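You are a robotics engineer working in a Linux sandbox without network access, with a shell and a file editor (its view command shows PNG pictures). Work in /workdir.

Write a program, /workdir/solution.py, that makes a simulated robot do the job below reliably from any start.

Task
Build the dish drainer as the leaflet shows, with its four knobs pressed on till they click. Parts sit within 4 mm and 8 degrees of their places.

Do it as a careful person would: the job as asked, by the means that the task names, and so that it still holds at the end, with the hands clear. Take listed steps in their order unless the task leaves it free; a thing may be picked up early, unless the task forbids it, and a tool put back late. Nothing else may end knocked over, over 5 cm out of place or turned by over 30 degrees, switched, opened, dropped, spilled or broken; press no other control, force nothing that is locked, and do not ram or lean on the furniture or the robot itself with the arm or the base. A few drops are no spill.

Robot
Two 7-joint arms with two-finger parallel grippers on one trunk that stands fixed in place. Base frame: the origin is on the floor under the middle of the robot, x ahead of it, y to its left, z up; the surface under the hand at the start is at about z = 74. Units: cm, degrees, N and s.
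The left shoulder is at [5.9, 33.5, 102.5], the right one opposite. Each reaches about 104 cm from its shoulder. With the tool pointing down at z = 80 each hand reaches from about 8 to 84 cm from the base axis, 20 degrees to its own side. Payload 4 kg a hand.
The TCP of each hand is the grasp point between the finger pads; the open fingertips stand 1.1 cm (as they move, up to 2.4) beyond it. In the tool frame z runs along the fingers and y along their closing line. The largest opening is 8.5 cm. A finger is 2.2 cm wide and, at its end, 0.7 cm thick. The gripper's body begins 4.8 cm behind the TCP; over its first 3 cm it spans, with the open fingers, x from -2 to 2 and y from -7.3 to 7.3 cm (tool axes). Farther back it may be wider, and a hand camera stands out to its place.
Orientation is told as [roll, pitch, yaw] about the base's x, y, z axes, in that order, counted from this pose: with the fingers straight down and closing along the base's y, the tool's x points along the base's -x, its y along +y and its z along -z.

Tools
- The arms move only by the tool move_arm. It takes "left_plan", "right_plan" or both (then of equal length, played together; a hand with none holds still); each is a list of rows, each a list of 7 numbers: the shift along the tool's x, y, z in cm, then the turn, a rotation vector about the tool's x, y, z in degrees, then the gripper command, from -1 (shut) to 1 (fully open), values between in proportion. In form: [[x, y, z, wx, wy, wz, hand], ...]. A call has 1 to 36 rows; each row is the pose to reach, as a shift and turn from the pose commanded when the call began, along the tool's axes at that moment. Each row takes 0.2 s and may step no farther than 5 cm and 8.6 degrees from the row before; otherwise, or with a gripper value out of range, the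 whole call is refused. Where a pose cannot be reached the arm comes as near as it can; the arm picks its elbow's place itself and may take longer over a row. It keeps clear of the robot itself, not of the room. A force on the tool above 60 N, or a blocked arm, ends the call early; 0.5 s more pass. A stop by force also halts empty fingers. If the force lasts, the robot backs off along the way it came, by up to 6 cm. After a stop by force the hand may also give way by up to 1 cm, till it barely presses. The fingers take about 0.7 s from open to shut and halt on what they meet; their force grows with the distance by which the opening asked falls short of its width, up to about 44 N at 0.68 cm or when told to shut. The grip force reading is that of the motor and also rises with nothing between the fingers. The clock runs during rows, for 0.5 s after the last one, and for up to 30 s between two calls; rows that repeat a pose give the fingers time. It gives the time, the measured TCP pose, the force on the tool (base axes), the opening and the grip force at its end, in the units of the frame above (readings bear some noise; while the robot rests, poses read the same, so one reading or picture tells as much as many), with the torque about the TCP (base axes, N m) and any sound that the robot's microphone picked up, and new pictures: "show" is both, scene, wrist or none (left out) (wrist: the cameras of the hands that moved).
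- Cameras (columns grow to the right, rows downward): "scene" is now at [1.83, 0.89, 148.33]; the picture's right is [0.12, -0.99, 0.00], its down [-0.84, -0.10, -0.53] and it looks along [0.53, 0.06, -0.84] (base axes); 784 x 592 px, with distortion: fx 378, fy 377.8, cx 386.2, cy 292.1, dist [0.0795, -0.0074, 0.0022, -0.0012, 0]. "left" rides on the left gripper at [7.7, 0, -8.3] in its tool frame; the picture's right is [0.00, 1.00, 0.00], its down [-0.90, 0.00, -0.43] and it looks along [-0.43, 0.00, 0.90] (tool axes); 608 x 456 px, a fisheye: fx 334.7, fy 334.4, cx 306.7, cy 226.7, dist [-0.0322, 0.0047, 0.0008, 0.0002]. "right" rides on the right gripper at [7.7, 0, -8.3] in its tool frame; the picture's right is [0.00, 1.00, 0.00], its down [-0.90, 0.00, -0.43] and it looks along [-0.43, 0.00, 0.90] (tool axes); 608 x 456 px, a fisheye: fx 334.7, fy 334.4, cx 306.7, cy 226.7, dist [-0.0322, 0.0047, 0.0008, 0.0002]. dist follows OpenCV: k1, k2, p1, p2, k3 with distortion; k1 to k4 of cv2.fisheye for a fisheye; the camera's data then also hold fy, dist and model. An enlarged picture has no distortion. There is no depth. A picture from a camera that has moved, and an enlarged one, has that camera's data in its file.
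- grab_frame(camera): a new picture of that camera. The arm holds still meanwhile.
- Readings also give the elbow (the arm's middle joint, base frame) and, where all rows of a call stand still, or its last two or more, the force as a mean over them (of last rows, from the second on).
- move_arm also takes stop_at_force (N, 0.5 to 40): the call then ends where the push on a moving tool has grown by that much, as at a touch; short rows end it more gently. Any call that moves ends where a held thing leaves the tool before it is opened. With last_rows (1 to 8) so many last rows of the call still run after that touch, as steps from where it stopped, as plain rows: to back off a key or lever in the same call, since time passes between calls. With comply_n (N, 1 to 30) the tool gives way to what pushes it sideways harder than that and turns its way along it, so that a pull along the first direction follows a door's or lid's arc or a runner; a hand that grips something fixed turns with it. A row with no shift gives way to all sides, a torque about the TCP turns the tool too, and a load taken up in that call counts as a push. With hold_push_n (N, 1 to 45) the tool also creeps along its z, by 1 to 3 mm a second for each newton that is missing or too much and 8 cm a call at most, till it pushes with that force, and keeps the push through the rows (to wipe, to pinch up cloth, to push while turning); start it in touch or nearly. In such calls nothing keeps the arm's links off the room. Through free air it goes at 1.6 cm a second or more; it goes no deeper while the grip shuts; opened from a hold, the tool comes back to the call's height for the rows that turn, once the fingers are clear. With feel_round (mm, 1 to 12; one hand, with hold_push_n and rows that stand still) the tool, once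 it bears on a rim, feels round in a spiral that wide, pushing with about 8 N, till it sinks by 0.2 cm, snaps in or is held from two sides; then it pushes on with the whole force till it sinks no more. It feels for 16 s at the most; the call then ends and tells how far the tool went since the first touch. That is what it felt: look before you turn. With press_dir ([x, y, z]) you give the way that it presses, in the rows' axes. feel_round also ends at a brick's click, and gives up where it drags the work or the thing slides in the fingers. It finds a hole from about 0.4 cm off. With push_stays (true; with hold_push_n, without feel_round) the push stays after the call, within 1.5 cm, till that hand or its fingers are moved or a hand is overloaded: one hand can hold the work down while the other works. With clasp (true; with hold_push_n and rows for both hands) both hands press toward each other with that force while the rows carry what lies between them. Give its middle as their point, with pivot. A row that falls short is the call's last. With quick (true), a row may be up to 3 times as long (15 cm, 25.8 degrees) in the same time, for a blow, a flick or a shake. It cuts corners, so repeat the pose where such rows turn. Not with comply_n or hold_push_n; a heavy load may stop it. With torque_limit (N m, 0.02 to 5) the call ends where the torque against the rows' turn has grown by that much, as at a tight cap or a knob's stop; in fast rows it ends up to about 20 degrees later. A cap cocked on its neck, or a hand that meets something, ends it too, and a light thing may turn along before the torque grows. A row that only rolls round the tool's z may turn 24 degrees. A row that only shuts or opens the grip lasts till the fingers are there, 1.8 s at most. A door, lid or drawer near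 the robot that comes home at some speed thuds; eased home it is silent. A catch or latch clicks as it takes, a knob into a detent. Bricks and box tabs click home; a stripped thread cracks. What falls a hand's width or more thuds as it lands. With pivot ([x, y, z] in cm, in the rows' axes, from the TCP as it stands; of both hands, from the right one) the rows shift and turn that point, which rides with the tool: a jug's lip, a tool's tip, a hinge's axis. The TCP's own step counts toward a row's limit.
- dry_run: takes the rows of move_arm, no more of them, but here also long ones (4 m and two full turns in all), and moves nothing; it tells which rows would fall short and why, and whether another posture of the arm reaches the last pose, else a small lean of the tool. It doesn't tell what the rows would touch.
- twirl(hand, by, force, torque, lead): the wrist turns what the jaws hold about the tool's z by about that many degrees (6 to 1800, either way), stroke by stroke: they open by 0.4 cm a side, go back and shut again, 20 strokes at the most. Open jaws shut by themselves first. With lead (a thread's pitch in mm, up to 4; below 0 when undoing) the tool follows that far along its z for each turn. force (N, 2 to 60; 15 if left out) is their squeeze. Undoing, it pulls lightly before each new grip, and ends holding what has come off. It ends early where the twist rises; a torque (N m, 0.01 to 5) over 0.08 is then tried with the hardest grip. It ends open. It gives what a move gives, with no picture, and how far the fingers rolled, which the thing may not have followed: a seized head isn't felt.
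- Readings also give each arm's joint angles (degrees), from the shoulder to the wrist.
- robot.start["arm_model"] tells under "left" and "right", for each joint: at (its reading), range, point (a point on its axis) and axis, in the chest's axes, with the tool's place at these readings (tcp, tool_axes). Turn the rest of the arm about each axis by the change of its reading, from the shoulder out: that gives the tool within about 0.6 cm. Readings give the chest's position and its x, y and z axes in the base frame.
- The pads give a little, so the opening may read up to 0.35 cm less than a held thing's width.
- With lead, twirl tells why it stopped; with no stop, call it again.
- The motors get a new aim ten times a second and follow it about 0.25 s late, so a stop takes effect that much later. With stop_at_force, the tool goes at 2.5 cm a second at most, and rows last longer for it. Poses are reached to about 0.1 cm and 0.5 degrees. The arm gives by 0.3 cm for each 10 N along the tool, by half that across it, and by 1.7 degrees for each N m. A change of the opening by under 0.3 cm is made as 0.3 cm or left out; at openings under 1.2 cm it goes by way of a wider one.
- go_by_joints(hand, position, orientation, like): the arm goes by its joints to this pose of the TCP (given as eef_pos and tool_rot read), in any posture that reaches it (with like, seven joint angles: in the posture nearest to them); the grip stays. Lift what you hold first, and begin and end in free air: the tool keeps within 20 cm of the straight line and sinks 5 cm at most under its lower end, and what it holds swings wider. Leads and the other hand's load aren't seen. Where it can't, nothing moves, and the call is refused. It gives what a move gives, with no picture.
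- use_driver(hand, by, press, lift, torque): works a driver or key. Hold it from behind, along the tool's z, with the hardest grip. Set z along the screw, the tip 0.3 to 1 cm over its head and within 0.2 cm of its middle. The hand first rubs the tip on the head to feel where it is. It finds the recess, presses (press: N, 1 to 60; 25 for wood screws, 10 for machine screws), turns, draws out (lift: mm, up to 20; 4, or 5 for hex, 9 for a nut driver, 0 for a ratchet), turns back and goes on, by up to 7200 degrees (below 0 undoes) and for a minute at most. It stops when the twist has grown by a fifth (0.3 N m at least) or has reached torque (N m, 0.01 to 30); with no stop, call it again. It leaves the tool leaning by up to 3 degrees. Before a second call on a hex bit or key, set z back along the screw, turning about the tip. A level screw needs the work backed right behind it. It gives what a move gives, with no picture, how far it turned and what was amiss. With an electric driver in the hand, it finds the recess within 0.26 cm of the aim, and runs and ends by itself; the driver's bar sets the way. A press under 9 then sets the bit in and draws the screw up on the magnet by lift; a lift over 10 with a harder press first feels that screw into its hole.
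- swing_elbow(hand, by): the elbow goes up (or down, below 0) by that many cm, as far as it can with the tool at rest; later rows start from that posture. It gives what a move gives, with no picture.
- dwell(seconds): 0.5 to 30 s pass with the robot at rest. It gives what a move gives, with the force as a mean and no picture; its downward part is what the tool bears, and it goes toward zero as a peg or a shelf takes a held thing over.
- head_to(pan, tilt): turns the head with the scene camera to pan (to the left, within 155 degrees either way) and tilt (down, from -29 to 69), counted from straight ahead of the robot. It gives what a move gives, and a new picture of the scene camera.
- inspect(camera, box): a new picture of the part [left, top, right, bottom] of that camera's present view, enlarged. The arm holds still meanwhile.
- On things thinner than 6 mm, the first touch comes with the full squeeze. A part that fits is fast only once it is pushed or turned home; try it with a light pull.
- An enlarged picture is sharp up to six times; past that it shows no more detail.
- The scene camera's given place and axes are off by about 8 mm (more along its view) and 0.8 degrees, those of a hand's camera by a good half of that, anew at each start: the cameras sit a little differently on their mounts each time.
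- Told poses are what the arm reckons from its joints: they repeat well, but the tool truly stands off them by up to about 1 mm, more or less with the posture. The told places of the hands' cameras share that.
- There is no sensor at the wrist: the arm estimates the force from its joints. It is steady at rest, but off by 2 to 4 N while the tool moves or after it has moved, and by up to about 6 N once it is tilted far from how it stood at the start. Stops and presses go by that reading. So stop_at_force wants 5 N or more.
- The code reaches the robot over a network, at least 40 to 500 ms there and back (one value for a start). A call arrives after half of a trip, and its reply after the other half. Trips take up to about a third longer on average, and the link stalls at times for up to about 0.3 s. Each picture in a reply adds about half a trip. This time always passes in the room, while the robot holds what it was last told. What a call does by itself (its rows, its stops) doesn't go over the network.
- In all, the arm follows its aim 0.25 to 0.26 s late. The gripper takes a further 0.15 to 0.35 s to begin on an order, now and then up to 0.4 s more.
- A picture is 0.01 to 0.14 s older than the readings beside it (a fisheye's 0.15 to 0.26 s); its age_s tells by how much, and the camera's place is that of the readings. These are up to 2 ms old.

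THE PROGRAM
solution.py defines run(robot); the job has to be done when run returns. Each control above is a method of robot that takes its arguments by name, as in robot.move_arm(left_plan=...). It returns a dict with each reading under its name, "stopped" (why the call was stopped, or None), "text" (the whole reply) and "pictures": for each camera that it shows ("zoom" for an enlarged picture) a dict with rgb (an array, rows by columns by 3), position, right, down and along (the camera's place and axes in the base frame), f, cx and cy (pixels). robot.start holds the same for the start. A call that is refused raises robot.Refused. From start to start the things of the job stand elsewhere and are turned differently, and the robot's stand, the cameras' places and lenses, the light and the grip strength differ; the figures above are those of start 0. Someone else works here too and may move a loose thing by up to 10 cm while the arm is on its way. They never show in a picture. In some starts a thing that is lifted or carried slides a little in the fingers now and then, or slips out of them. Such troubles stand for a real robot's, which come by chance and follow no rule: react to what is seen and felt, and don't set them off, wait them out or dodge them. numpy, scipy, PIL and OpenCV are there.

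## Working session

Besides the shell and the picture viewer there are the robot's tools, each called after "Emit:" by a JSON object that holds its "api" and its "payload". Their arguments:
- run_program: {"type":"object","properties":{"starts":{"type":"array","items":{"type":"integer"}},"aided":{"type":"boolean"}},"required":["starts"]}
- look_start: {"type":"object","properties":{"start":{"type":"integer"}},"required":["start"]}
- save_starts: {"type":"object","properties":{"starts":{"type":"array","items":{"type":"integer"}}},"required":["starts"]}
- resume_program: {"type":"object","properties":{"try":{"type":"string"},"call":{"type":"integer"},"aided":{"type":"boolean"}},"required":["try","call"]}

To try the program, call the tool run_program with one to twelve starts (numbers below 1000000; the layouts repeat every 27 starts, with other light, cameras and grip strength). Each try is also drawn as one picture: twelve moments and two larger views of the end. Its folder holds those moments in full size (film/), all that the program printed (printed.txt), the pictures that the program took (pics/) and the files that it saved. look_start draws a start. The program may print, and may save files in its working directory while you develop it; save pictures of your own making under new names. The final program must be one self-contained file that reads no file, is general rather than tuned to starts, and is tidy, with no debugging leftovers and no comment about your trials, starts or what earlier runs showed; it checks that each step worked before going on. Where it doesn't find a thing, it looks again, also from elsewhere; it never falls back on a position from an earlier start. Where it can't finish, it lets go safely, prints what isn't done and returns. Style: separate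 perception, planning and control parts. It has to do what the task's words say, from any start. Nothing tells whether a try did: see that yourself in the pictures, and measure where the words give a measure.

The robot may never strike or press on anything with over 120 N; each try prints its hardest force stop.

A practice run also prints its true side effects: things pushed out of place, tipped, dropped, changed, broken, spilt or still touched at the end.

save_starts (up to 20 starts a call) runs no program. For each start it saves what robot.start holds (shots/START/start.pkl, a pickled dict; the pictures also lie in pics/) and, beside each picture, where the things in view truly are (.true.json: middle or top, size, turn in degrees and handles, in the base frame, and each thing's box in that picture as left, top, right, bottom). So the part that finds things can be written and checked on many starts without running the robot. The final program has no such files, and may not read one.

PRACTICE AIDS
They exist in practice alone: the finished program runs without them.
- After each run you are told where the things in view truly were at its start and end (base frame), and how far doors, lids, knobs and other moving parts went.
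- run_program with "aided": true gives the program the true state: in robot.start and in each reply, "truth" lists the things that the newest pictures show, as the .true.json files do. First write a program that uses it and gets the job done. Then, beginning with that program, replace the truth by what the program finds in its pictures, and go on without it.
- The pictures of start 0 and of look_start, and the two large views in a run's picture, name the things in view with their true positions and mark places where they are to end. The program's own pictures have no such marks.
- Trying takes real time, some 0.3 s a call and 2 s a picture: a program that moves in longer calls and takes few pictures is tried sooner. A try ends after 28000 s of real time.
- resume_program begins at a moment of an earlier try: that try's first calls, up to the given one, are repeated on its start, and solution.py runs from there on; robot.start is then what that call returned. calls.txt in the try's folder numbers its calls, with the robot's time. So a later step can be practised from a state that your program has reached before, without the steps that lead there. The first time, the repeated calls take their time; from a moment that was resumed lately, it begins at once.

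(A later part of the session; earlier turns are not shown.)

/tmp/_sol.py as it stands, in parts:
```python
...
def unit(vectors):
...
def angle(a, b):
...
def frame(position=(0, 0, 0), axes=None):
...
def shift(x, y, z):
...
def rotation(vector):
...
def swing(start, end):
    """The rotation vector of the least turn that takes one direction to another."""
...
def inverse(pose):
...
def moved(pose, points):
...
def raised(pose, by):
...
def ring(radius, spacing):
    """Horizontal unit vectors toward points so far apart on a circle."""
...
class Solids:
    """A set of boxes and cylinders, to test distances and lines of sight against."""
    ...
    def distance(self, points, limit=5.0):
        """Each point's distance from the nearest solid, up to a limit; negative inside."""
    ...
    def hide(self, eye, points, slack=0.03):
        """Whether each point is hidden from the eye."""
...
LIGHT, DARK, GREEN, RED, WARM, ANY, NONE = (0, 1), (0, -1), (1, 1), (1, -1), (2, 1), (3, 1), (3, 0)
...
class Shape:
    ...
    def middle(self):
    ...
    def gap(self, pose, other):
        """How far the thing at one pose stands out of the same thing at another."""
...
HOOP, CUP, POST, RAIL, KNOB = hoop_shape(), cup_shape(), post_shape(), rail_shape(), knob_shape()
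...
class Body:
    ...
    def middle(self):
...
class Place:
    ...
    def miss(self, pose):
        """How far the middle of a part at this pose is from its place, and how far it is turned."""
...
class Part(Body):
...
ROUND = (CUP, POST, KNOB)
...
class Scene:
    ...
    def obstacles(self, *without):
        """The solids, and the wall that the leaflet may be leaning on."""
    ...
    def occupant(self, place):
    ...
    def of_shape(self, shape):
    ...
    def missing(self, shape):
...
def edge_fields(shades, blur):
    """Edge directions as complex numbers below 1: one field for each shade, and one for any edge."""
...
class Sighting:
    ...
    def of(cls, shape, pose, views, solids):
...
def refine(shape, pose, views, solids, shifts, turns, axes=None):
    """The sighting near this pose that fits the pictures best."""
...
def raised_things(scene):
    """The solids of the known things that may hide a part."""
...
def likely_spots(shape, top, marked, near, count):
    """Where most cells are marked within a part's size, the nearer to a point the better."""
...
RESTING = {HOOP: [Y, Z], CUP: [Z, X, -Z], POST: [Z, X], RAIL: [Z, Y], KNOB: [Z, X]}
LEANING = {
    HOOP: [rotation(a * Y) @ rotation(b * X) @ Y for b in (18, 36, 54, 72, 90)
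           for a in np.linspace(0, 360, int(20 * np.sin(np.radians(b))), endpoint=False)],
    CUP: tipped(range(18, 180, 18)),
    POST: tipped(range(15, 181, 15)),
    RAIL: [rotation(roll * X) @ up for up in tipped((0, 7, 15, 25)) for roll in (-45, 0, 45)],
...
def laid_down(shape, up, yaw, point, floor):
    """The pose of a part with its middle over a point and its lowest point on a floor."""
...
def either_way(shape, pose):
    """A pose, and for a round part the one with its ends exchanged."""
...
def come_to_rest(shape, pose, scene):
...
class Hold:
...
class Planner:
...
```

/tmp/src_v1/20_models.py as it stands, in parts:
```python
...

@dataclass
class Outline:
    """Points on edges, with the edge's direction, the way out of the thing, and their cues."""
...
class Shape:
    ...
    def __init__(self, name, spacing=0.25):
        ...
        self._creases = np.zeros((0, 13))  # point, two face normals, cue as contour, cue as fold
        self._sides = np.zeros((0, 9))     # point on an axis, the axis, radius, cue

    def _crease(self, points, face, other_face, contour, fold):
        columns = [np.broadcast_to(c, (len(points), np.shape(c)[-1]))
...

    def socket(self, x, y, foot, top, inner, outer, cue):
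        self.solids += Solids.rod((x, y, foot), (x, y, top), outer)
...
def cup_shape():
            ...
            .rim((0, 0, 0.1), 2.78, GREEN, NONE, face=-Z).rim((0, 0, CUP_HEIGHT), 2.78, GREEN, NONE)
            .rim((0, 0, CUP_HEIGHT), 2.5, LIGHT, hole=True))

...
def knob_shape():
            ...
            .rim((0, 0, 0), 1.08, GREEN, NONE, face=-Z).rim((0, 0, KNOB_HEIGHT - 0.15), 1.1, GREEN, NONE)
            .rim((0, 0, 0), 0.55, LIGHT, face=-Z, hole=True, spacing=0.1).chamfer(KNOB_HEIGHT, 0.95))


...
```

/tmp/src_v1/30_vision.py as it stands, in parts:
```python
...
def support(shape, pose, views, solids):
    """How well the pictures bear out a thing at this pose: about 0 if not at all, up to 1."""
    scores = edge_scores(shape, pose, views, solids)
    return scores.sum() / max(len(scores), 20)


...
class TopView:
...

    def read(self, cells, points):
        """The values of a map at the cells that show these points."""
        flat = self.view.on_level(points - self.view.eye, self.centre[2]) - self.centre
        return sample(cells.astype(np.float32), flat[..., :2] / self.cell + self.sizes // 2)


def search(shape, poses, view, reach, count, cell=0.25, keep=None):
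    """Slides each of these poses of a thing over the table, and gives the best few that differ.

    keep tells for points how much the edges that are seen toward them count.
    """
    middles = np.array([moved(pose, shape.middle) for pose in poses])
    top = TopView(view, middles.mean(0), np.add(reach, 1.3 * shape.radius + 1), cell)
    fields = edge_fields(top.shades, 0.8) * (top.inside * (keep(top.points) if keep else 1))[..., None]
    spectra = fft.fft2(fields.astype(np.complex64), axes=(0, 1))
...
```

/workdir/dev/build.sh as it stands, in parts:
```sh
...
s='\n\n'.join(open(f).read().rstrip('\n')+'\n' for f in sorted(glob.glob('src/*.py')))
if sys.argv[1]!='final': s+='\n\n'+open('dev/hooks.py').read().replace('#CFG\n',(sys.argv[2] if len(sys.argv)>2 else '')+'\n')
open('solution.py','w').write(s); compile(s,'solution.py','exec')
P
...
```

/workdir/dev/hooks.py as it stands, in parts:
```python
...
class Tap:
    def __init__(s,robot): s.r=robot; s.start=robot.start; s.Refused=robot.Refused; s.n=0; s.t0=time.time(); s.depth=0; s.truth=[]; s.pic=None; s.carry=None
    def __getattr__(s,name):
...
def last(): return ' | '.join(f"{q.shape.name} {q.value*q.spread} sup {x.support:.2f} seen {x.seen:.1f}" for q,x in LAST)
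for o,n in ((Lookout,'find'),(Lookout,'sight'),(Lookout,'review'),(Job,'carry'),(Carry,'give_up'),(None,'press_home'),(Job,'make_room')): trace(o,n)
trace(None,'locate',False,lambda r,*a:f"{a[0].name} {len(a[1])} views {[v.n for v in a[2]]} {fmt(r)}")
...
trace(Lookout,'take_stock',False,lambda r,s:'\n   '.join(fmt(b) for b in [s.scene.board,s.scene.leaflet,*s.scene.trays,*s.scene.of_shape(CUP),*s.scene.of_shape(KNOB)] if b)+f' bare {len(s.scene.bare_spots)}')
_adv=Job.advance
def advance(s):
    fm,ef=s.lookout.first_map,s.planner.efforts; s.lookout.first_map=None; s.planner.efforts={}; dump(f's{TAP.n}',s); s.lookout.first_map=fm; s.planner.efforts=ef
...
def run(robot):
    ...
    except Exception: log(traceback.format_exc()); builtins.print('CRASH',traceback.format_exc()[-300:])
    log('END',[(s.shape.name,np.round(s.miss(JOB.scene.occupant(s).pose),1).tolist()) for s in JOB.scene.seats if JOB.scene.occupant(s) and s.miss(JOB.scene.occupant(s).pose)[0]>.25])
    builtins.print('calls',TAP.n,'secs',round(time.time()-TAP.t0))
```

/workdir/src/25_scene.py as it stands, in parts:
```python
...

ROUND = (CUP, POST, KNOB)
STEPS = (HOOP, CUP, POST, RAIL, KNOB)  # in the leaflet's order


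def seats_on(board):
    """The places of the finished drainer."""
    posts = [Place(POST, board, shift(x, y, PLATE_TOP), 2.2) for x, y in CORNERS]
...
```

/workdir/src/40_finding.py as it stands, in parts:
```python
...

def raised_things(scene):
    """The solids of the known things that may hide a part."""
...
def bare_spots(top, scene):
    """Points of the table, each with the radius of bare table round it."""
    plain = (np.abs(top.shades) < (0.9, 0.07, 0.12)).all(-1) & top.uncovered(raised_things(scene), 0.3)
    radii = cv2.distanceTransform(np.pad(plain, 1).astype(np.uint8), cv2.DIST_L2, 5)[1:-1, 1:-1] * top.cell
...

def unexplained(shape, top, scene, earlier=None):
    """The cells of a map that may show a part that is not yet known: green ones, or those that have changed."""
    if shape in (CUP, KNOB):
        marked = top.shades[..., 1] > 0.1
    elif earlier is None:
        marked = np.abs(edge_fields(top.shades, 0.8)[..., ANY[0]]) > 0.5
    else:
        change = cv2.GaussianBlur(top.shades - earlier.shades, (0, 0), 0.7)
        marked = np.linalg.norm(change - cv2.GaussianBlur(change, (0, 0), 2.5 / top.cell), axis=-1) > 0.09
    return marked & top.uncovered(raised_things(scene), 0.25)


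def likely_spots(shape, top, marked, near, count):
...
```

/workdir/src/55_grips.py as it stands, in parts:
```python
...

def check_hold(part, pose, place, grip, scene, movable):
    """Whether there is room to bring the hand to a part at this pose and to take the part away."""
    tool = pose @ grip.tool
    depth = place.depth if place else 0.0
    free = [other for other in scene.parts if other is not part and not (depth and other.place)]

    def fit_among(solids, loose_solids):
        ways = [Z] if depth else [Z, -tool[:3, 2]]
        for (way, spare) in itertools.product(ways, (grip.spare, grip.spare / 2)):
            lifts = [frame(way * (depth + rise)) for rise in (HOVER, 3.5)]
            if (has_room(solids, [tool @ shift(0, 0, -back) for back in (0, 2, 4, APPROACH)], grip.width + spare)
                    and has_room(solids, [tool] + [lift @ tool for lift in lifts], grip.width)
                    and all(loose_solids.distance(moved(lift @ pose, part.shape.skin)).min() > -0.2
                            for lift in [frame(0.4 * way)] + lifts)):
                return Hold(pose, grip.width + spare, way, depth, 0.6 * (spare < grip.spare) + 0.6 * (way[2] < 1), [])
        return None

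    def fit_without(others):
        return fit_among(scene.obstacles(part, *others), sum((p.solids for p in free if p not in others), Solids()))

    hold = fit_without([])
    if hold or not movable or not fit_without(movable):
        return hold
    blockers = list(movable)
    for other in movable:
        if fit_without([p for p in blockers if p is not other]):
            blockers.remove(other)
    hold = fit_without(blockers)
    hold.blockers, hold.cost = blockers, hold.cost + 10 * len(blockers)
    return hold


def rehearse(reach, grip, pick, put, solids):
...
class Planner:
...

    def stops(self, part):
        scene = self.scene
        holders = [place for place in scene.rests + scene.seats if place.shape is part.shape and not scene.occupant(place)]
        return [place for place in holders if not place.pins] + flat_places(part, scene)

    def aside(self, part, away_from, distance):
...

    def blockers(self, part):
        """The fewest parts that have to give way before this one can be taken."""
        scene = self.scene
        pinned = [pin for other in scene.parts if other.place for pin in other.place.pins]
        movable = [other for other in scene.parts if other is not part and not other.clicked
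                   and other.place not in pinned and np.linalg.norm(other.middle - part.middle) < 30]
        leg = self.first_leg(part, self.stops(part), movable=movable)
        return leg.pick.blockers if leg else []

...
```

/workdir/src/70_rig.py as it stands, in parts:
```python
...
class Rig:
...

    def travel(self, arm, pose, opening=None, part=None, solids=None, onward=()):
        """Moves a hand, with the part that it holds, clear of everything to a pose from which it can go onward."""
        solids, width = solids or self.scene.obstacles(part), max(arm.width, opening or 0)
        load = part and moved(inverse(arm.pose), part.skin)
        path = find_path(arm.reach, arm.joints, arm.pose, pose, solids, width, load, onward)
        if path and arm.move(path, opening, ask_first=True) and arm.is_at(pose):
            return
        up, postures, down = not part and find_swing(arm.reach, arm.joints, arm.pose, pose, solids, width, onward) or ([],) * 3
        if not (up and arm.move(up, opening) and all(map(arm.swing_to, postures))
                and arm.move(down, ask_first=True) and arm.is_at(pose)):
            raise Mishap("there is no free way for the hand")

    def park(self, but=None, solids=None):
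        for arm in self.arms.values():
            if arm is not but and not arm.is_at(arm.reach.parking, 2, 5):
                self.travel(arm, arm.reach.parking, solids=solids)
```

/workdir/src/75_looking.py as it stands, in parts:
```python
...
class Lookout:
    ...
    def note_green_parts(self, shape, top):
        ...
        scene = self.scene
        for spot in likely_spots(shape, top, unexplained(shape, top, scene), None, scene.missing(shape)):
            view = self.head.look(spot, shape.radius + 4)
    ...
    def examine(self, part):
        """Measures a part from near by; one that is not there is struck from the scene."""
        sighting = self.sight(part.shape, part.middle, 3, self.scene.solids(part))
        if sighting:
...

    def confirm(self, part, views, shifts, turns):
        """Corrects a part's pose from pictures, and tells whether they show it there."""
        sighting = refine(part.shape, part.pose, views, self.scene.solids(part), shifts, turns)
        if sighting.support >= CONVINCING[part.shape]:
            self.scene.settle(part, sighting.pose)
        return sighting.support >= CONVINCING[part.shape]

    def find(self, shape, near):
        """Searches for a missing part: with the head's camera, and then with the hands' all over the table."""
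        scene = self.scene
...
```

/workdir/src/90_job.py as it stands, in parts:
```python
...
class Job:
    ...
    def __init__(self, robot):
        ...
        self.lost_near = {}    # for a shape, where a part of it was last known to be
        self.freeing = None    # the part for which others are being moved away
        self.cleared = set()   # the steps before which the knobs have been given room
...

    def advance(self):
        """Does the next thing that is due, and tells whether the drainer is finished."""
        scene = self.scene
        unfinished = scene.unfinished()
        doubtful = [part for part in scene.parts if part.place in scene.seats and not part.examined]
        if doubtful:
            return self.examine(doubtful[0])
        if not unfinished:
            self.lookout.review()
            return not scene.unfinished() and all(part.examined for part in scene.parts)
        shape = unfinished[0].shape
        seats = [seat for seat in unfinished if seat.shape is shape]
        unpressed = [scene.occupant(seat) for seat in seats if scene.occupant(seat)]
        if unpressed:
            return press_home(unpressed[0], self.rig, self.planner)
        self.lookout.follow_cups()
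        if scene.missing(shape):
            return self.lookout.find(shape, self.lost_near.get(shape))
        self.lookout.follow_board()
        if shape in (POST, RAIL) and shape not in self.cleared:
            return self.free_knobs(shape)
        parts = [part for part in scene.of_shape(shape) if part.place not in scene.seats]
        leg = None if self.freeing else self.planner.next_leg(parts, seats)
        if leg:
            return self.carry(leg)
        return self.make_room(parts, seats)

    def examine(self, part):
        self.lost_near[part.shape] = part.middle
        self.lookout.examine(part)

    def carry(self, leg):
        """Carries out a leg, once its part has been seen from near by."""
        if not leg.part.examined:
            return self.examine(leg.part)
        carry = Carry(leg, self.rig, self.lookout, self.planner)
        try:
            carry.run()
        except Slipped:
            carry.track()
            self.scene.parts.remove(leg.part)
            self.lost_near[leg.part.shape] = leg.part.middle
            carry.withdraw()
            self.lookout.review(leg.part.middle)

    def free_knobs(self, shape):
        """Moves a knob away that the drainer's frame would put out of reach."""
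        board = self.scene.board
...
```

```bash
cd /workdir; cp -r src /tmp/src_v2; grep -h -A3 "measure_in_hand = knob" runs/013_start2/out.txt | cut -c1-220 | head -12; grep -h -B3 "insert = .*click True" runs/013_start2/out.txt | grep '>' | cut -c1-200 | head -6
python - <<'E'
import re
def sub(f,a,b,n=1):
    s=open(f).read(); assert s.count(a)>=1,(f,a); assert n is None or s.count(a)==n,(f,a,s.count(a)); open(f,'w').write(s.replace(a,b))
f='src/20_models.py'
sub(f,"""        self._sides = np.zeros((0, 9))     # point on an axis, the axis, radius, cue
""","""        self._sides = np.zeros((0, 9))     # point on an axis, the axis, radius, cue
        self.ends = []
""")
sub(f,"""    def socket(self, x, y""",'''    def hollow(self, open_end, closed_end, inner, outer):
        """A dark mouth at one of two heights; one radius lies well inside it, the other on its lip."""
        rings = np.multiply.outer((inner, outer), ring(1, 0.2))
        face = np.sign(open_end - closed_end) * Z
        self.ends = [(rings + open_end * Z, face, True), (rings + closed_end * Z, -face, False)]
        return self

    def socket(self, x, y''')
sub(f,""".rim((0, 0, CUP_HEIGHT), 2.5, LIGHT, hole=True))""",""".rim((0, 0, CUP_HEIGHT), 2.5, LIGHT, hole=True).hollow(CUP_HEIGHT, 0, 1.2, 2.62))""")
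sub(f,"""hole=True, spacing=0.1).chamfer(KNOB_HEIGHT, 0.95))""","""hole=True, spacing=0.1).chamfer(KNOB_HEIGHT, 0.95)
            .hollow(0, KNOB_HEIGHT, 0.25, 0.75))""")
f='src/30_vision.py'
sub(f,'''@dataclass
class Sighting:''','''def wrong_ends(shape, pose, views, solids):
    """In how many pictures an end of a thing looks open where it should be closed, or the other way round."""
    wrong = 0.0
    for view, (rings, face, is_open) in itertools.product(views, shape.ends):
        rings = moved(pose, rings)
        points = rings.reshape(-1, 3)
        if (angle(pose[:3, :3] @ face, view.eye - points.mean(0)) < 65 and view.contains(points).all()
                and view.scale(points).mean() > 6
                and (solids + view.robot_solids).hide(view.eye, points).mean() < 0.2):
            inner, lip = np.median(sample(view.smooth, view.project(rings))[..., 0], axis=1)
            wrong += np.clip((0.35 - (lip - inner) if is_open else (lip - inner) - 0.2) / 0.2, 0, 1)
    return wrong


@dataclass
class Sighting:''')
sub(f,"""        scores = edge_scores(shape, pose, views, solids)
        return cls(pose, scores.sum() / max(len(scores), 20), (scores - 0.35).sum(),
""","""        scores, wrong = edge_scores(shape, pose, views, solids), wrong_ends(shape, pose, views, solids)
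        return cls(pose, scores.sum() / max(len(scores), 20) / (1 + wrong), (scores - 0.35).sum() - 40 * wrong,
""")
sub(f,'''    def read(self, cells, points):
        """The values of a map at the cells that show these points."""
        flat = self.view.on_level(points - self.view.eye, self.centre[2]) - self.centre
        return sample(cells.astype(np.float32), flat[..., :2] / self.cell + self.sizes // 2)

''','')
sub(f,'''def search(shape, poses, view, reach, count, cell=0.25, keep=None):
    """Slides each of these poses of a thing over the table, and gives the best few that differ.

    keep tells for points how much the edges that are seen toward them count.
    """''','''def search(shape, poses, view, reach, count, cell=0.25, known=None):
    """Slides each of these poses of a thing over the table, and gives the best few that differ.

    The edges of the known solids do not count.
    """''')
sub(f,"(top.inside * (keep(top.points) if keep else 1))[..., None]","(top.uncovered(known, 0.15) if known else top.inside)[..., None]")
E
grep -n "keep" src/*.py
```

```text
 418   565    measure_in_hand = knob [57.81 20.93 87.64] tilt 0.6 [err [ 0.01  0.03 -0.06] t1] knob [-0.06  0.01  0.04  0.04  0.32  0.  ] sup 0.83 seen 0.8 | board [-0.03  0.04 -0.01  0.    0.    0.02] sup 0.21 seen 0.2 
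 421   572       > move_arm {'hold_push_n': 12} [58.06, 20.95, 87.27] [-2.1, 0.1, 10.3] ["left joints allow a turn about the tool's z of: [200.0, -240.0]"]
 422   574       > move_arm {'hold_push_n': 30} [58.29, 20.78, 87.08] [-2.2, -0.7, 25.9] ["left joints allow a turn about the tool's z of: [200.0, -240.0]", 'heard: snap']
 422   574    insert = True off [0.1  0.01 0.08] click True
--
 454   632    measure_in_hand = knob [39.59 21.79 87.85] tilt 0.2 [err [-18.21   0.79   2.55] t0] knob [-0.02  0.01  0.02  0.05 -0.18  0.  ] sup 0.80 seen 1.2 | board [-0.02 -0.01 -0.01  0.    0.   -0.04] sup 0.09 seen 0
 457   639       > move_arm {'hold_push_n': 12} [39.43, 21.91, 87.31] [-1.2, -3.2, 9.9] ["right joints allow a turn about the tool's z of: [200.0, -190.0]"]
 458   641       > move_arm {'hold_push_n': 30} [39.53, 22.1, 87.14] [-1.4, -4.2, 26.4] ["right joints allow a turn about the tool's z of: [200.0, -190.0]", 'heard: snap']
 458   641    insert = True off [0.   0.07 0.09] click True
--
 490   689    measure_in_hand = knob [56.53 -6.62 87.8 ] tilt 0.6 [err [ -1.27 -27.62   2.5 ] t0] knob [-0.03 -0.01  0.    0.01  0.53  0.  ] sup 0.85 seen 0.9 | board [-0.04  0.01  0.    0.    0.   -0.04] sup 0.16 seen 0
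 493   694       > move_arm {'hold_push_n': 12} [56.68, -6.56, 87.25] [-1.0, -2.2, 10.8] ["right joints allow a turn about the tool's z of: [220.0, -200.0]"]
 421   572       > move_arm {'hold_push_n': 12} [58.06, 20.95, 87.27] [-2.1, 0.1, 10.3] ["left joints allow a turn about the tool's z of: [200.0, -240.0]"]
 422   574       > move_arm {'hold_push_n': 30} [58.29, 20.78, 87.08] [-2.2, -0.7, 25.9] ["left joints allow a turn about the tool's z of: [200.0, -240.0]", 'heard: snap']
 457   639       > move_arm {'hold_push_n': 12} [39.43, 21.91, 87.31] [-1.2, -3.2, 9.9] ["right joints allow a turn about the tool's z of: [200.0, -190.0]"]
 458   641       > move_arm {'hold_push_n': 30} [39.53, 22.1, 87.14] [-1.4, -4.2, 26.4] ["right joints allow a turn about the tool's z of: [200.0, -190.0]", 'heard: snap']
 493   694       > move_arm {'hold_push_n': 12} [56.68, -6.56, 87.25] [-1.0, -2.2, 10.8] ["right joints allow a turn about the tool's z of: [220.0, -200.0]"]
 494   696       > move_arm {'hold_push_n': 30} [56.84, -6.41, 87.09] [-0.7, -2.1, 27.7] ["right joints allow a turn about the tool's z of: [220.0, -200.0]", 'heard: snap']
src/10_geometry.py:10:    return vectors / np.maximum(np.linalg.norm(vectors, axis=-1, keepdims=True), 1e-12)
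src/20_models.py:108:        lean = np.minimum(radius / np.linalg.norm(across, axis=1, keepdims=True), 1)
src/40_finding.py:127:def locate(shape, ups, views, spot, reach, floor, solids, keep=None):
src/40_finding.py:134:                 for pose in search(shape, poses, views[0], reach, 6, min(0.25, shape.radius / 10), keep)]
src/50_motion.py:103:        length, way = np.linalg.norm(line, axis=-1, keepdims=True), unit(line)
src/50_motion.py:143:    """Both arms' kinematics, each keeping clear of the other arm as it stands when parked."""
src/50_motion.py:153:    """Points on the hand in the tool frame, the gap that each should keep, and balls that enclose them."""
src/50_motion.py:222:    """The lowest crossing that keeps clear of the solids and lets the arm go onward, or None."""
src/75_looking.py:10:    """Points the cameras, and keeps the scene up to date."""
src/75_looking.py:135:    def sight(self, shape, spot, reach, solids, keep=None):
src/75_looking.py:141:            sightings += locate(shape, ups, views, spot, reach, self.scene.floor(spot), solids, keep)
```

```bash
cd /workdir; cat > dev/ed.py <<'E'
import re
def sub(f,a,b,n=1):
    f='/workdir/'+(f if '/' in f else 'src/'+[x for x in __import__('os').listdir('/workdir/src') if x.startswith(f)][0])
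    s=open(f).read(); assert s.count(a)>=1,(f,a); assert n is None or s.count(a)==n,(f,a,s.count(a)); open(f,'w').write(s.replace(a,b))
def redef(f,name,new):
    """replace def/class `name` (Class.method ok) by new text; '' deletes"""
    import ast
    f='/workdir/'+(f if '/' in f else 'src/'+[x for x in __import__('os').listdir('/workdir/src') if x.startswith(f)][0])
    s=open(f).read(); node=ast.parse(s)
    for p in name.split('.'): node=[n for n in node.body if getattr(n,'name',None)==p][0]
    L=s.split('\n'); a=min([node.lineno]+[d.lineno for d in node.decorator_list])-1; b=node.end_lineno
    if not new:
        while b<len(L) and not L[b].strip(): b+=1
    L[a:b]=new.strip('\n').split('\n') if new else []
    open(f,'w').write('\n'.join(L))
E
python - <<'E'
exec(open('/workdir/dev/ed.py').read())
# scene
redef('25','Place.miss','''
    def holds(self, pose):
        """Whether a part at this pose is in this place; a knob need not be pressed home."""
        rise = (moved(pose, self.shape.middle) - moved(self.pose, self.shape.middle))[2]
        return (self.shape.gap(pose, self.pose) < 0.85 and (rise < 0.35 or self.shape is KNOB)
                and (pose[2, 2] > 0 or self.shape is RAIL))
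''')
sub('25',"STEPS = (HOOP, CUP, POST, RAIL, KNOB)  # in the leaflet's order\n","")
sub('25','"""The places of the finished drainer."""','"""The places of the finished drainer, in the leaflet\'s order."""')
redef('25','Scene.settle','''
    def free_places(self, shape, *without):
        return [place for place in self.rests + self.seats if place.shape is shape
                and self.occupant(place) in (None, *without) and all(map(self.occupant, place.pins))]

    def settle(self, part, pose):
        """Notes a part's measured pose, and the place that it is in, if any."""
        part.place = next((place for place in self.free_places(part.shape, part) if place.holds(pose)), None)
        snug = part.place in self.seats and part.shape is not POST
        part.pose, part.examined = part.place.pose if snug else pose, True

    def is_fast(self, part):
        """Whether a part is pressed on, or built in under another."""
        if part.place not in self.seats:
            return False
        pins = {part.place} if part.shape is POST else set(part.place.pins)
        return part.clicked or any(other.place and pins & set(other.place.pins) and other.middle[2] > part.middle[2]
                                   for other in self.parts)
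''')
# finding
redef('40','raised_things','')
sub('40',"top.uncovered(raised_things(scene), 0.3)","top.uncovered(scene.solids(*scene.decks), 0.3)")
redef('40','unexplained','''
def unexplained(shape, top, scene, earlier=None):
    """The cells of a map that may show a part that is not yet known: green ones, or edges that are new."""
    if shape in GREEN_SHAPES:
        others = [part for part in scene.parts if part.shape not in GREEN_SHAPES]
        return (top.shades[..., 1] > 0.1) & top.uncovered(scene.solids(*scene.decks, *others), 0.25)
    marked = np.abs(edge_fields(top.shades, 0.8)[..., ANY[0]]) > 0.5
    if earlier is not None:
        change = cv2.GaussianBlur(top.shades - earlier.shades, (0, 0), 0.7)
        marked &= np.linalg.norm(change - cv2.GaussianBlur(change, (0, 0), 2.5 / top.cell), axis=-1) > 0.07
    return marked & top.uncovered(scene.solids(*scene.decks), 0.25)
''')
sub('25',"ROUND = (CUP, POST, KNOB)\n","ROUND, GREEN_SHAPES = (CUP, POST, KNOB), (CUP, KNOB)\n")
redef('40','locate','''
def locate(shape, ups, views, spot, reach, floor, solids, known=None):
    """Sightings of a part near a spot with one of these directions up, the best first."""
    step = np.degrees((0.7 if len(ups) <= 3 else 1.3) / max(shape.radius, 2.5))
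    poses = [laid_down(shape, up, yaw, spot, floor) for up in ups
             for yaw in ([0] if shape in ROUND and abs(up[2]) > 0.99 else np.arange(0, 360, step))]
    sight = rotation(swing(Z, views[0].eye - spot))
    fitted = [refine(shape, pose, views, solids, (0.35, 0.35, 1.0), min(step, 10), sight).pose
              for pose in search(shape, poses, views[0], reach, 6, min(0.25, shape.radius / 10), known)]
    return best_first(best_first(Sighting.of(shape, way, views, solids) for way in either_way(shape, pose))[0]
                      for pose in fitted)


def best_first(sightings):
    return sorted(sightings, key=lambda sighting: -sighting.evidence)


def ways_to_lie(shape, spot, reach, scene):
    """Directions up and floors for a part near a spot, the likeliest first: it may also lie on other parts."""
    floor = scene.floor(spot)
    points = np.vstack([(*spot[:2], floor + 1.2)] + [part.skin for part in scene.parts])
    near = np.linalg.norm((points - spot)[:, :2], axis=1) < min(shape.radius, 8) + reach
    perches = np.arange(floor + 2.0, points[near, 2].max() + 1.1, 2.2)
    return ([(RESTING[shape], floor), (LEANING[shape], floor)] + [(RESTING[shape], perch) for perch in perches]
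            + [(LEANING[shape], perch) for perch in perches if shape not in GREEN_SHAPES])


def fallen(shape, pose, solids):
    """The pose lowered till the part meets something."""
    return next((lower for lower in (raised(pose, -drop) for drop in np.arange(0, 60, 0.3))
                 if solids.distance(moved(lower, shape.skin)).min() < 0.1), pose)
''')
# looking
redef('75','Lookout.sight','''
    def sight(self, shape, spot, reach, *without):
        """The best sighting of a part near a spot from two close views, or None if it does not convince."""
        scene, size = self.scene, shape.radius + min(reach, 5)
        solids, known = scene.solids(*without), scene.solids(*without, *scene.decks)
        views = [self.look_closely(spot, size, lambda way: angle(way, Z) / 40, solids), self.head.look(spot, size + 1)]
        expected = [part.pose for part in without] + [place.pose for place in scene.free_places(shape, *without)
                                                      if np.linalg.norm((place.pose[:3, 3] - spot)[:2]) < reach]
        sightings = [refine(shape, pose, views, solids, 0.3, 3) for pose in expected]
        for ups, floor in ways_to_lie(shape, spot, reach, scene):
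            sightings = best_first(s for s in sightings + locate(shape, ups, views, spot, reach, floor, solids, known)
                                   if all(shape.gap(s.pose, p.pose) > 1 for p in self.phantoms if p.shape is shape))
            if sightings and sightings[0].support > CONVINCING[shape] + 0.2:
                break
        if not sightings or sightings[0].support < CONVINCING[shape] - 0.15:
            return None
        pose = sightings[0].pose
        first = unit(views[0].eye - spot)

        def drawback(way):
            from_end = min(angle(way, pose[:3, 2]), angle(way, -pose[:3, 2])) if shape in ROUND else 0
            return abs(angle(way, first) - 45) / 20 + max(from_end - 45, 0) / 10

        views.append(self.look_closely(moved(pose, shape.middle), shape.radius + 2, drawback, solids))
        best = best_first(refine(shape, pose, views, solids, 0.3, 4) for sighting in sightings[:3]
                          for pose in either_way(shape, sighting.pose))[0]
        if best.support < CONVINCING[shape]:
            return None
        rested = come_to_rest(shape, best.pose, scene)
        return best if rested is None else refine(shape, rested, views, solids, (0.1, 0.1, 0), (0, 0, 2))
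''')
sub('75',"self.sight(part.shape, part.middle, 3, self.scene.solids(part))","self.sight(part.shape, part.middle, 3, part)")
redef('75','Lookout.confirm','''
    def confirm(self, part, views, shifts, turns):
        """Corrects a part's pose from pictures, and tells whether they show it there."""
        sighting = refine(part.shape, part.pose, views, self.scene.solids(part), shifts, turns)
        shown = sighting.support >= CONVINCING[part.shape] - 0.1
        if shown:
            self.scene.settle(part, sighting.pose)
        return shown
''')
redef('75','Lookout.find','''
    def searches(self, shape, near):
        """Lists of spots where a missing part may be: by the head's camera, then by the hands' all over the table."""
        def spots(view, earlier, count):
            top = self.map_of(view)
            return likely_spots(shape, top, unexplained(shape, top, scene, earlier), near, count)

        scene = self.scene
        self.rig.park()
        seen = spots(self.overview(), self.first_map, 5)
        if near is None:
            yield seen
        else:
            yield seen[:2] + [near] + seen[2:] if shape in GREEN_SHAPES else [near] + seen
        points = [scene.board.middle + (x, y, 0) for x in (-10, 10) for y in (0, -18, 18, -40, 40)]
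        if near is not None:
            points = sorted([np.array([*near[:2], scene.level + 2])] + points, key=lambda p: np.linalg.norm(p - near))
        for point in points:
            with contextlib.suppress(Mishap):
                yield spots(self.look_closely(point, 16, lambda way: angle(way, Z) / 20, scene.solids()), None, 2)

    def find(self, shape, near):
        """Searches for a missing part, and adds it to the scene."""
        tried = []
        for spots in self.searches(shape, near):
            sightings = []
            for spot in spots:
                if all(np.linalg.norm((spot - other)[:2]) > 3 for other in tried):
                    tried.append(spot)
                    with contextlib.suppress(Mishap):
                        sightings += filter(None, [self.sight(shape, spot, min(shape.radius + 3, 9))])
                if any(sighting.support > CONVINCING[shape] + 0.15 for sighting in sightings):
                    break
            if sightings:
                self.scene.parts.append(Part(shape, max(sightings, key=lambda sighting: sighting.support).pose))
                return self.scene.settle(self.scene.parts[-1], self.scene.parts[-1].pose)
        raise Stuck(f"a {shape.name} is nowhere to be seen")
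''')
# planner
redef('55','Planner.stops','''
    def stops(self, part):
        holders = [place for place in self.scene.free_places(part.shape) if not place.pins]
        return holders + flat_places(part, self.scene)
''')
redef('55','Planner.blockers','''
    def blockers(self, part):
        """The fewest parts that have to give way before this one can be taken."""
        movable = [other for other in self.scene.parts if other is not part and not self.scene.is_fast(other)
                   and np.linalg.norm(other.middle - part.middle) < 30]
        leg = self.first_leg(part, self.stops(part), movable=movable)
        return leg.pick.blockers if leg else []
''')
redef('55','check_hold','''
def check_hold(part, pose, place, grip, scene, movable):
    """Whether there is room to bring the hand to a part at this pose and to take the part away."""
    tool = pose @ grip.tool
    depth = place.depth if place else 0.0
    free = [other for other in scene.parts if other is not part and not (depth and other.place)]

    def fit_without(others):
        solids, over = scene.obstacles(part, *others), sum((p.solids for p in free if p not in others), Solids())
        holds = []
        for way, spare in itertools.product([Z] if depth else [Z, -tool[:3, 2]], (grip.spare, grip.spare / 2)):
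            lifts = [frame(way * (depth + rise)) for rise in (HOVER, 3.5)]
            if (has_room(solids, [tool @ shift(0, 0, -back) for back in (0, 2, 4, APPROACH)], grip.width + spare)
                    and has_room(solids, [tool] + [lift @ tool for lift in lifts], grip.width)):
                caught = any(over.distance(moved(lift @ pose, part.shape.skin)).min() < -0.2
                             for lift in [frame(0.4 * way)] + lifts)
                cost = 0.6 * (spare < grip.spare) + 0.6 * (way[2] < 1) + 10 * len(others)
                if not caught:
                    return Hold(pose, grip.width + spare, way, depth, cost, others)
                if not place:
                    holds.append(Hold(pose, grip.width + spare, way, depth, cost + 15, others))
        return holds[0] if holds else None

    hold = fit_without([])
    if hold or not movable or not fit_without(movable):
        return hold
    blockers = list(movable)
    for other in movable:
        if fit_without([p for p in blockers if p is not other]):
            blockers.remove(other)
    return fit_without(blockers)
''')
# rig
redef('70','Rig.travel','''
    def travel(self, arm, pose, opening=None, part=None, solids=None, onward=()):
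        """Moves a hand, with the part that it holds, clear of everything to a pose from which it can go onward."""
        solids, width = solids or self.scene.obstacles(part), max(arm.width, opening or 0)
        load = part and moved(inverse(arm.pose), part.skin)
        path = find_path(arm.reach, arm.joints, arm.pose, pose, solids, width, load, onward)
        if path and arm.move(path, opening, ask_first=True) and arm.is_at(pose):
            return
        detour = None if part else find_swing(arm.reach, arm.joints, arm.pose, pose, solids, width, onward)
        if detour:
            up, postures, down = detour
            if (arm.move(up, opening) and all(map(arm.swing_to, postures))
                    and arm.move(down, ask_first=True) and arm.is_at(pose)):
                return
        raise Mishap("there is no free way for the hand")
''')
# job
redef('90','Job.advance','''
    def advance(self):
        """Does the next thing that is due, and tells whether the drainer is finished."""
        scene = self.scene
        unfinished = scene.unfinished()
        doubtful = [part for part in scene.parts if part.place in scene.seats and not part.examined]
        if doubtful:
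            return self.examine(doubtful[0])
        if not unfinished:
            self.lookout.review()
            return not scene.unfinished() and all(part.examined for part in scene.parts)
        self.lookout.follow_cups()
        self.lookout.follow_board()
        if self.trapped in scene.parts:
            return self.free(self.trapped)
        shape = unfinished[0].shape
        seats = [seat for seat in unfinished if seat.shape is shape]
        parts = [part for part in scene.of_shape(shape) if part.place not in scene.seats]
        if any(map(scene.occupant, seats)):
            return press_home(next(filter(None, map(scene.occupant, seats))), self.rig, self.planner)
        if scene.missing(shape):
            return self.lookout.find(shape, self.lost_near.get(shape))
        if not all(part.examined for part in parts):
            return self.examine(next(part for part in parts if not part.examined))
        if shape in (POST, RAIL) and shape not in self.cleared:
            return self.free_knobs(shape)
        leg = self.planner.next_leg(parts, seats)
        return self.carry(leg) if leg else self.make_room(parts)
''')
redef('90','Job.carry','''
    def carry(self, leg):
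        """Carries out a leg, once its part has been seen from near by."""
        part = leg.part
        if not part.examined:
            return self.examine(part)
        carry = Carry(leg, self.rig, self.lookout, self.planner)
        try:
            carry.run()
        except Slipped:
            carry.track()
            self.scene.parts.remove(part)
            self.lost_near[part.shape] = moved(fallen(part.shape, part.pose, self.scene.solids()), part.shape.middle)
            carry.withdraw()
            self.lookout.review(part.middle)
''')
redef('90','Job.make_room','''
    def make_room(self, parts):
        """No part can go to its seat as things lie: picks one that other parts keep from being taken."""
        self.trapped = next((part for part in parts if self.planner.blockers(part)), None)
        if self.trapped is None:
            raise Stuck(f"no hand can bring a {parts[0].shape.name} to its place")

    def free(self, part):
        """Takes a trapped part out to a free place, or else one of the parts that are in the way."""
        leg = self.planner.aside(part, part.skin, 6)
        if leg:
            self.carry(leg)
            self.trapped = None if part.shape.gap(part.pose, leg.pick.pose) > 2 else part
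            return
        legs = (self.planner.aside(blocker, part.skin, 8) for blocker in self.planner.blockers(part))
        leg = next(filter(None, legs), None)
        if leg is None:
            raise Stuck(f"a {part.shape.name} lies where no hand can take it")
        self.carry(leg)
''')
sub('90',"self.freeing = None    # the part","self.trapped = None    # the part")
# hooks
f='dev/hooks.py'
sub(f,"log('END',[(s.shape.name,np.round(s.miss(JOB.scene.occupant(s).pose),1).tolist()) for s in JOB.scene.seats if JOB.scene.occupant(s) and s.miss(JOB.scene.occupant(s).pose)[0]>.25])","log('END')")
sub(f,"(Job,'make_room'))","(Job,'make_room'),(Job,'free'))")
sub(f,"_adv=Job.advance\n","""_move=Arm.move
def move(s,poses,opening=None,ask_first=False,**k):
    poses=list(poses); d=TAP.drop
    if d and s.held_width and ask_first:
        TAP.drop=None; i=min(int(d*len(poses)),len(poses)-1)
        if not _move(s,poses[:i+1],opening,ask_first,**k): return False
        w=s.held_width; s.held_width=None; _move(s,[s.pose]*2,w+1.5); _move(s,[s.pose]*3,0); log('!! DROP at',s.pose[:3,3],f'{d:.2f}'); raise Slipped('injected')
    return _move(s,poses,opening,ask_first,**k)
Arm.move=move
_crun=Carry.run
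def crun(s):
    sh=s.part.shape.name; TAP.drop=None
    if CFG['drops'] and sh not in TAP.dropped and TAP.rng.random()<CFG['drops'].get(sh,0): TAP.drop=TAP.rng.uniform(.01,1.15)
    d=TAP.drop
    try: _crun(s)
    finally:
        if d and not TAP.drop: TAP.dropped.add(sh)
Carry.run=crun
_adv=Job.advance
""")
sub(f,"s.carry=None","s.drop=None; s.dropped=set(); s.rng=np.random.default_rng([CFG.get('seed',0),int(abs(robot.start['left_eef_pos'][0])*1000)])")
E
dev/build.sh dev; grep -n "miss(" dev/*.py src/*.py | head
```

```text
dev/t15.py:12:        tr=find_tray(sh,v,mid,(35,60)); R=rests_on(tr); s+=f" | tray {support(sh,tr.pose,[v],Solids()):.2f} err {max(min(r.miss(q)[0] for a,q in T if a is r.shape) for r in R):.2f} sup {min(support(r.shape,r.pose,[v],tr.solids) for r in R):.2f}"
```

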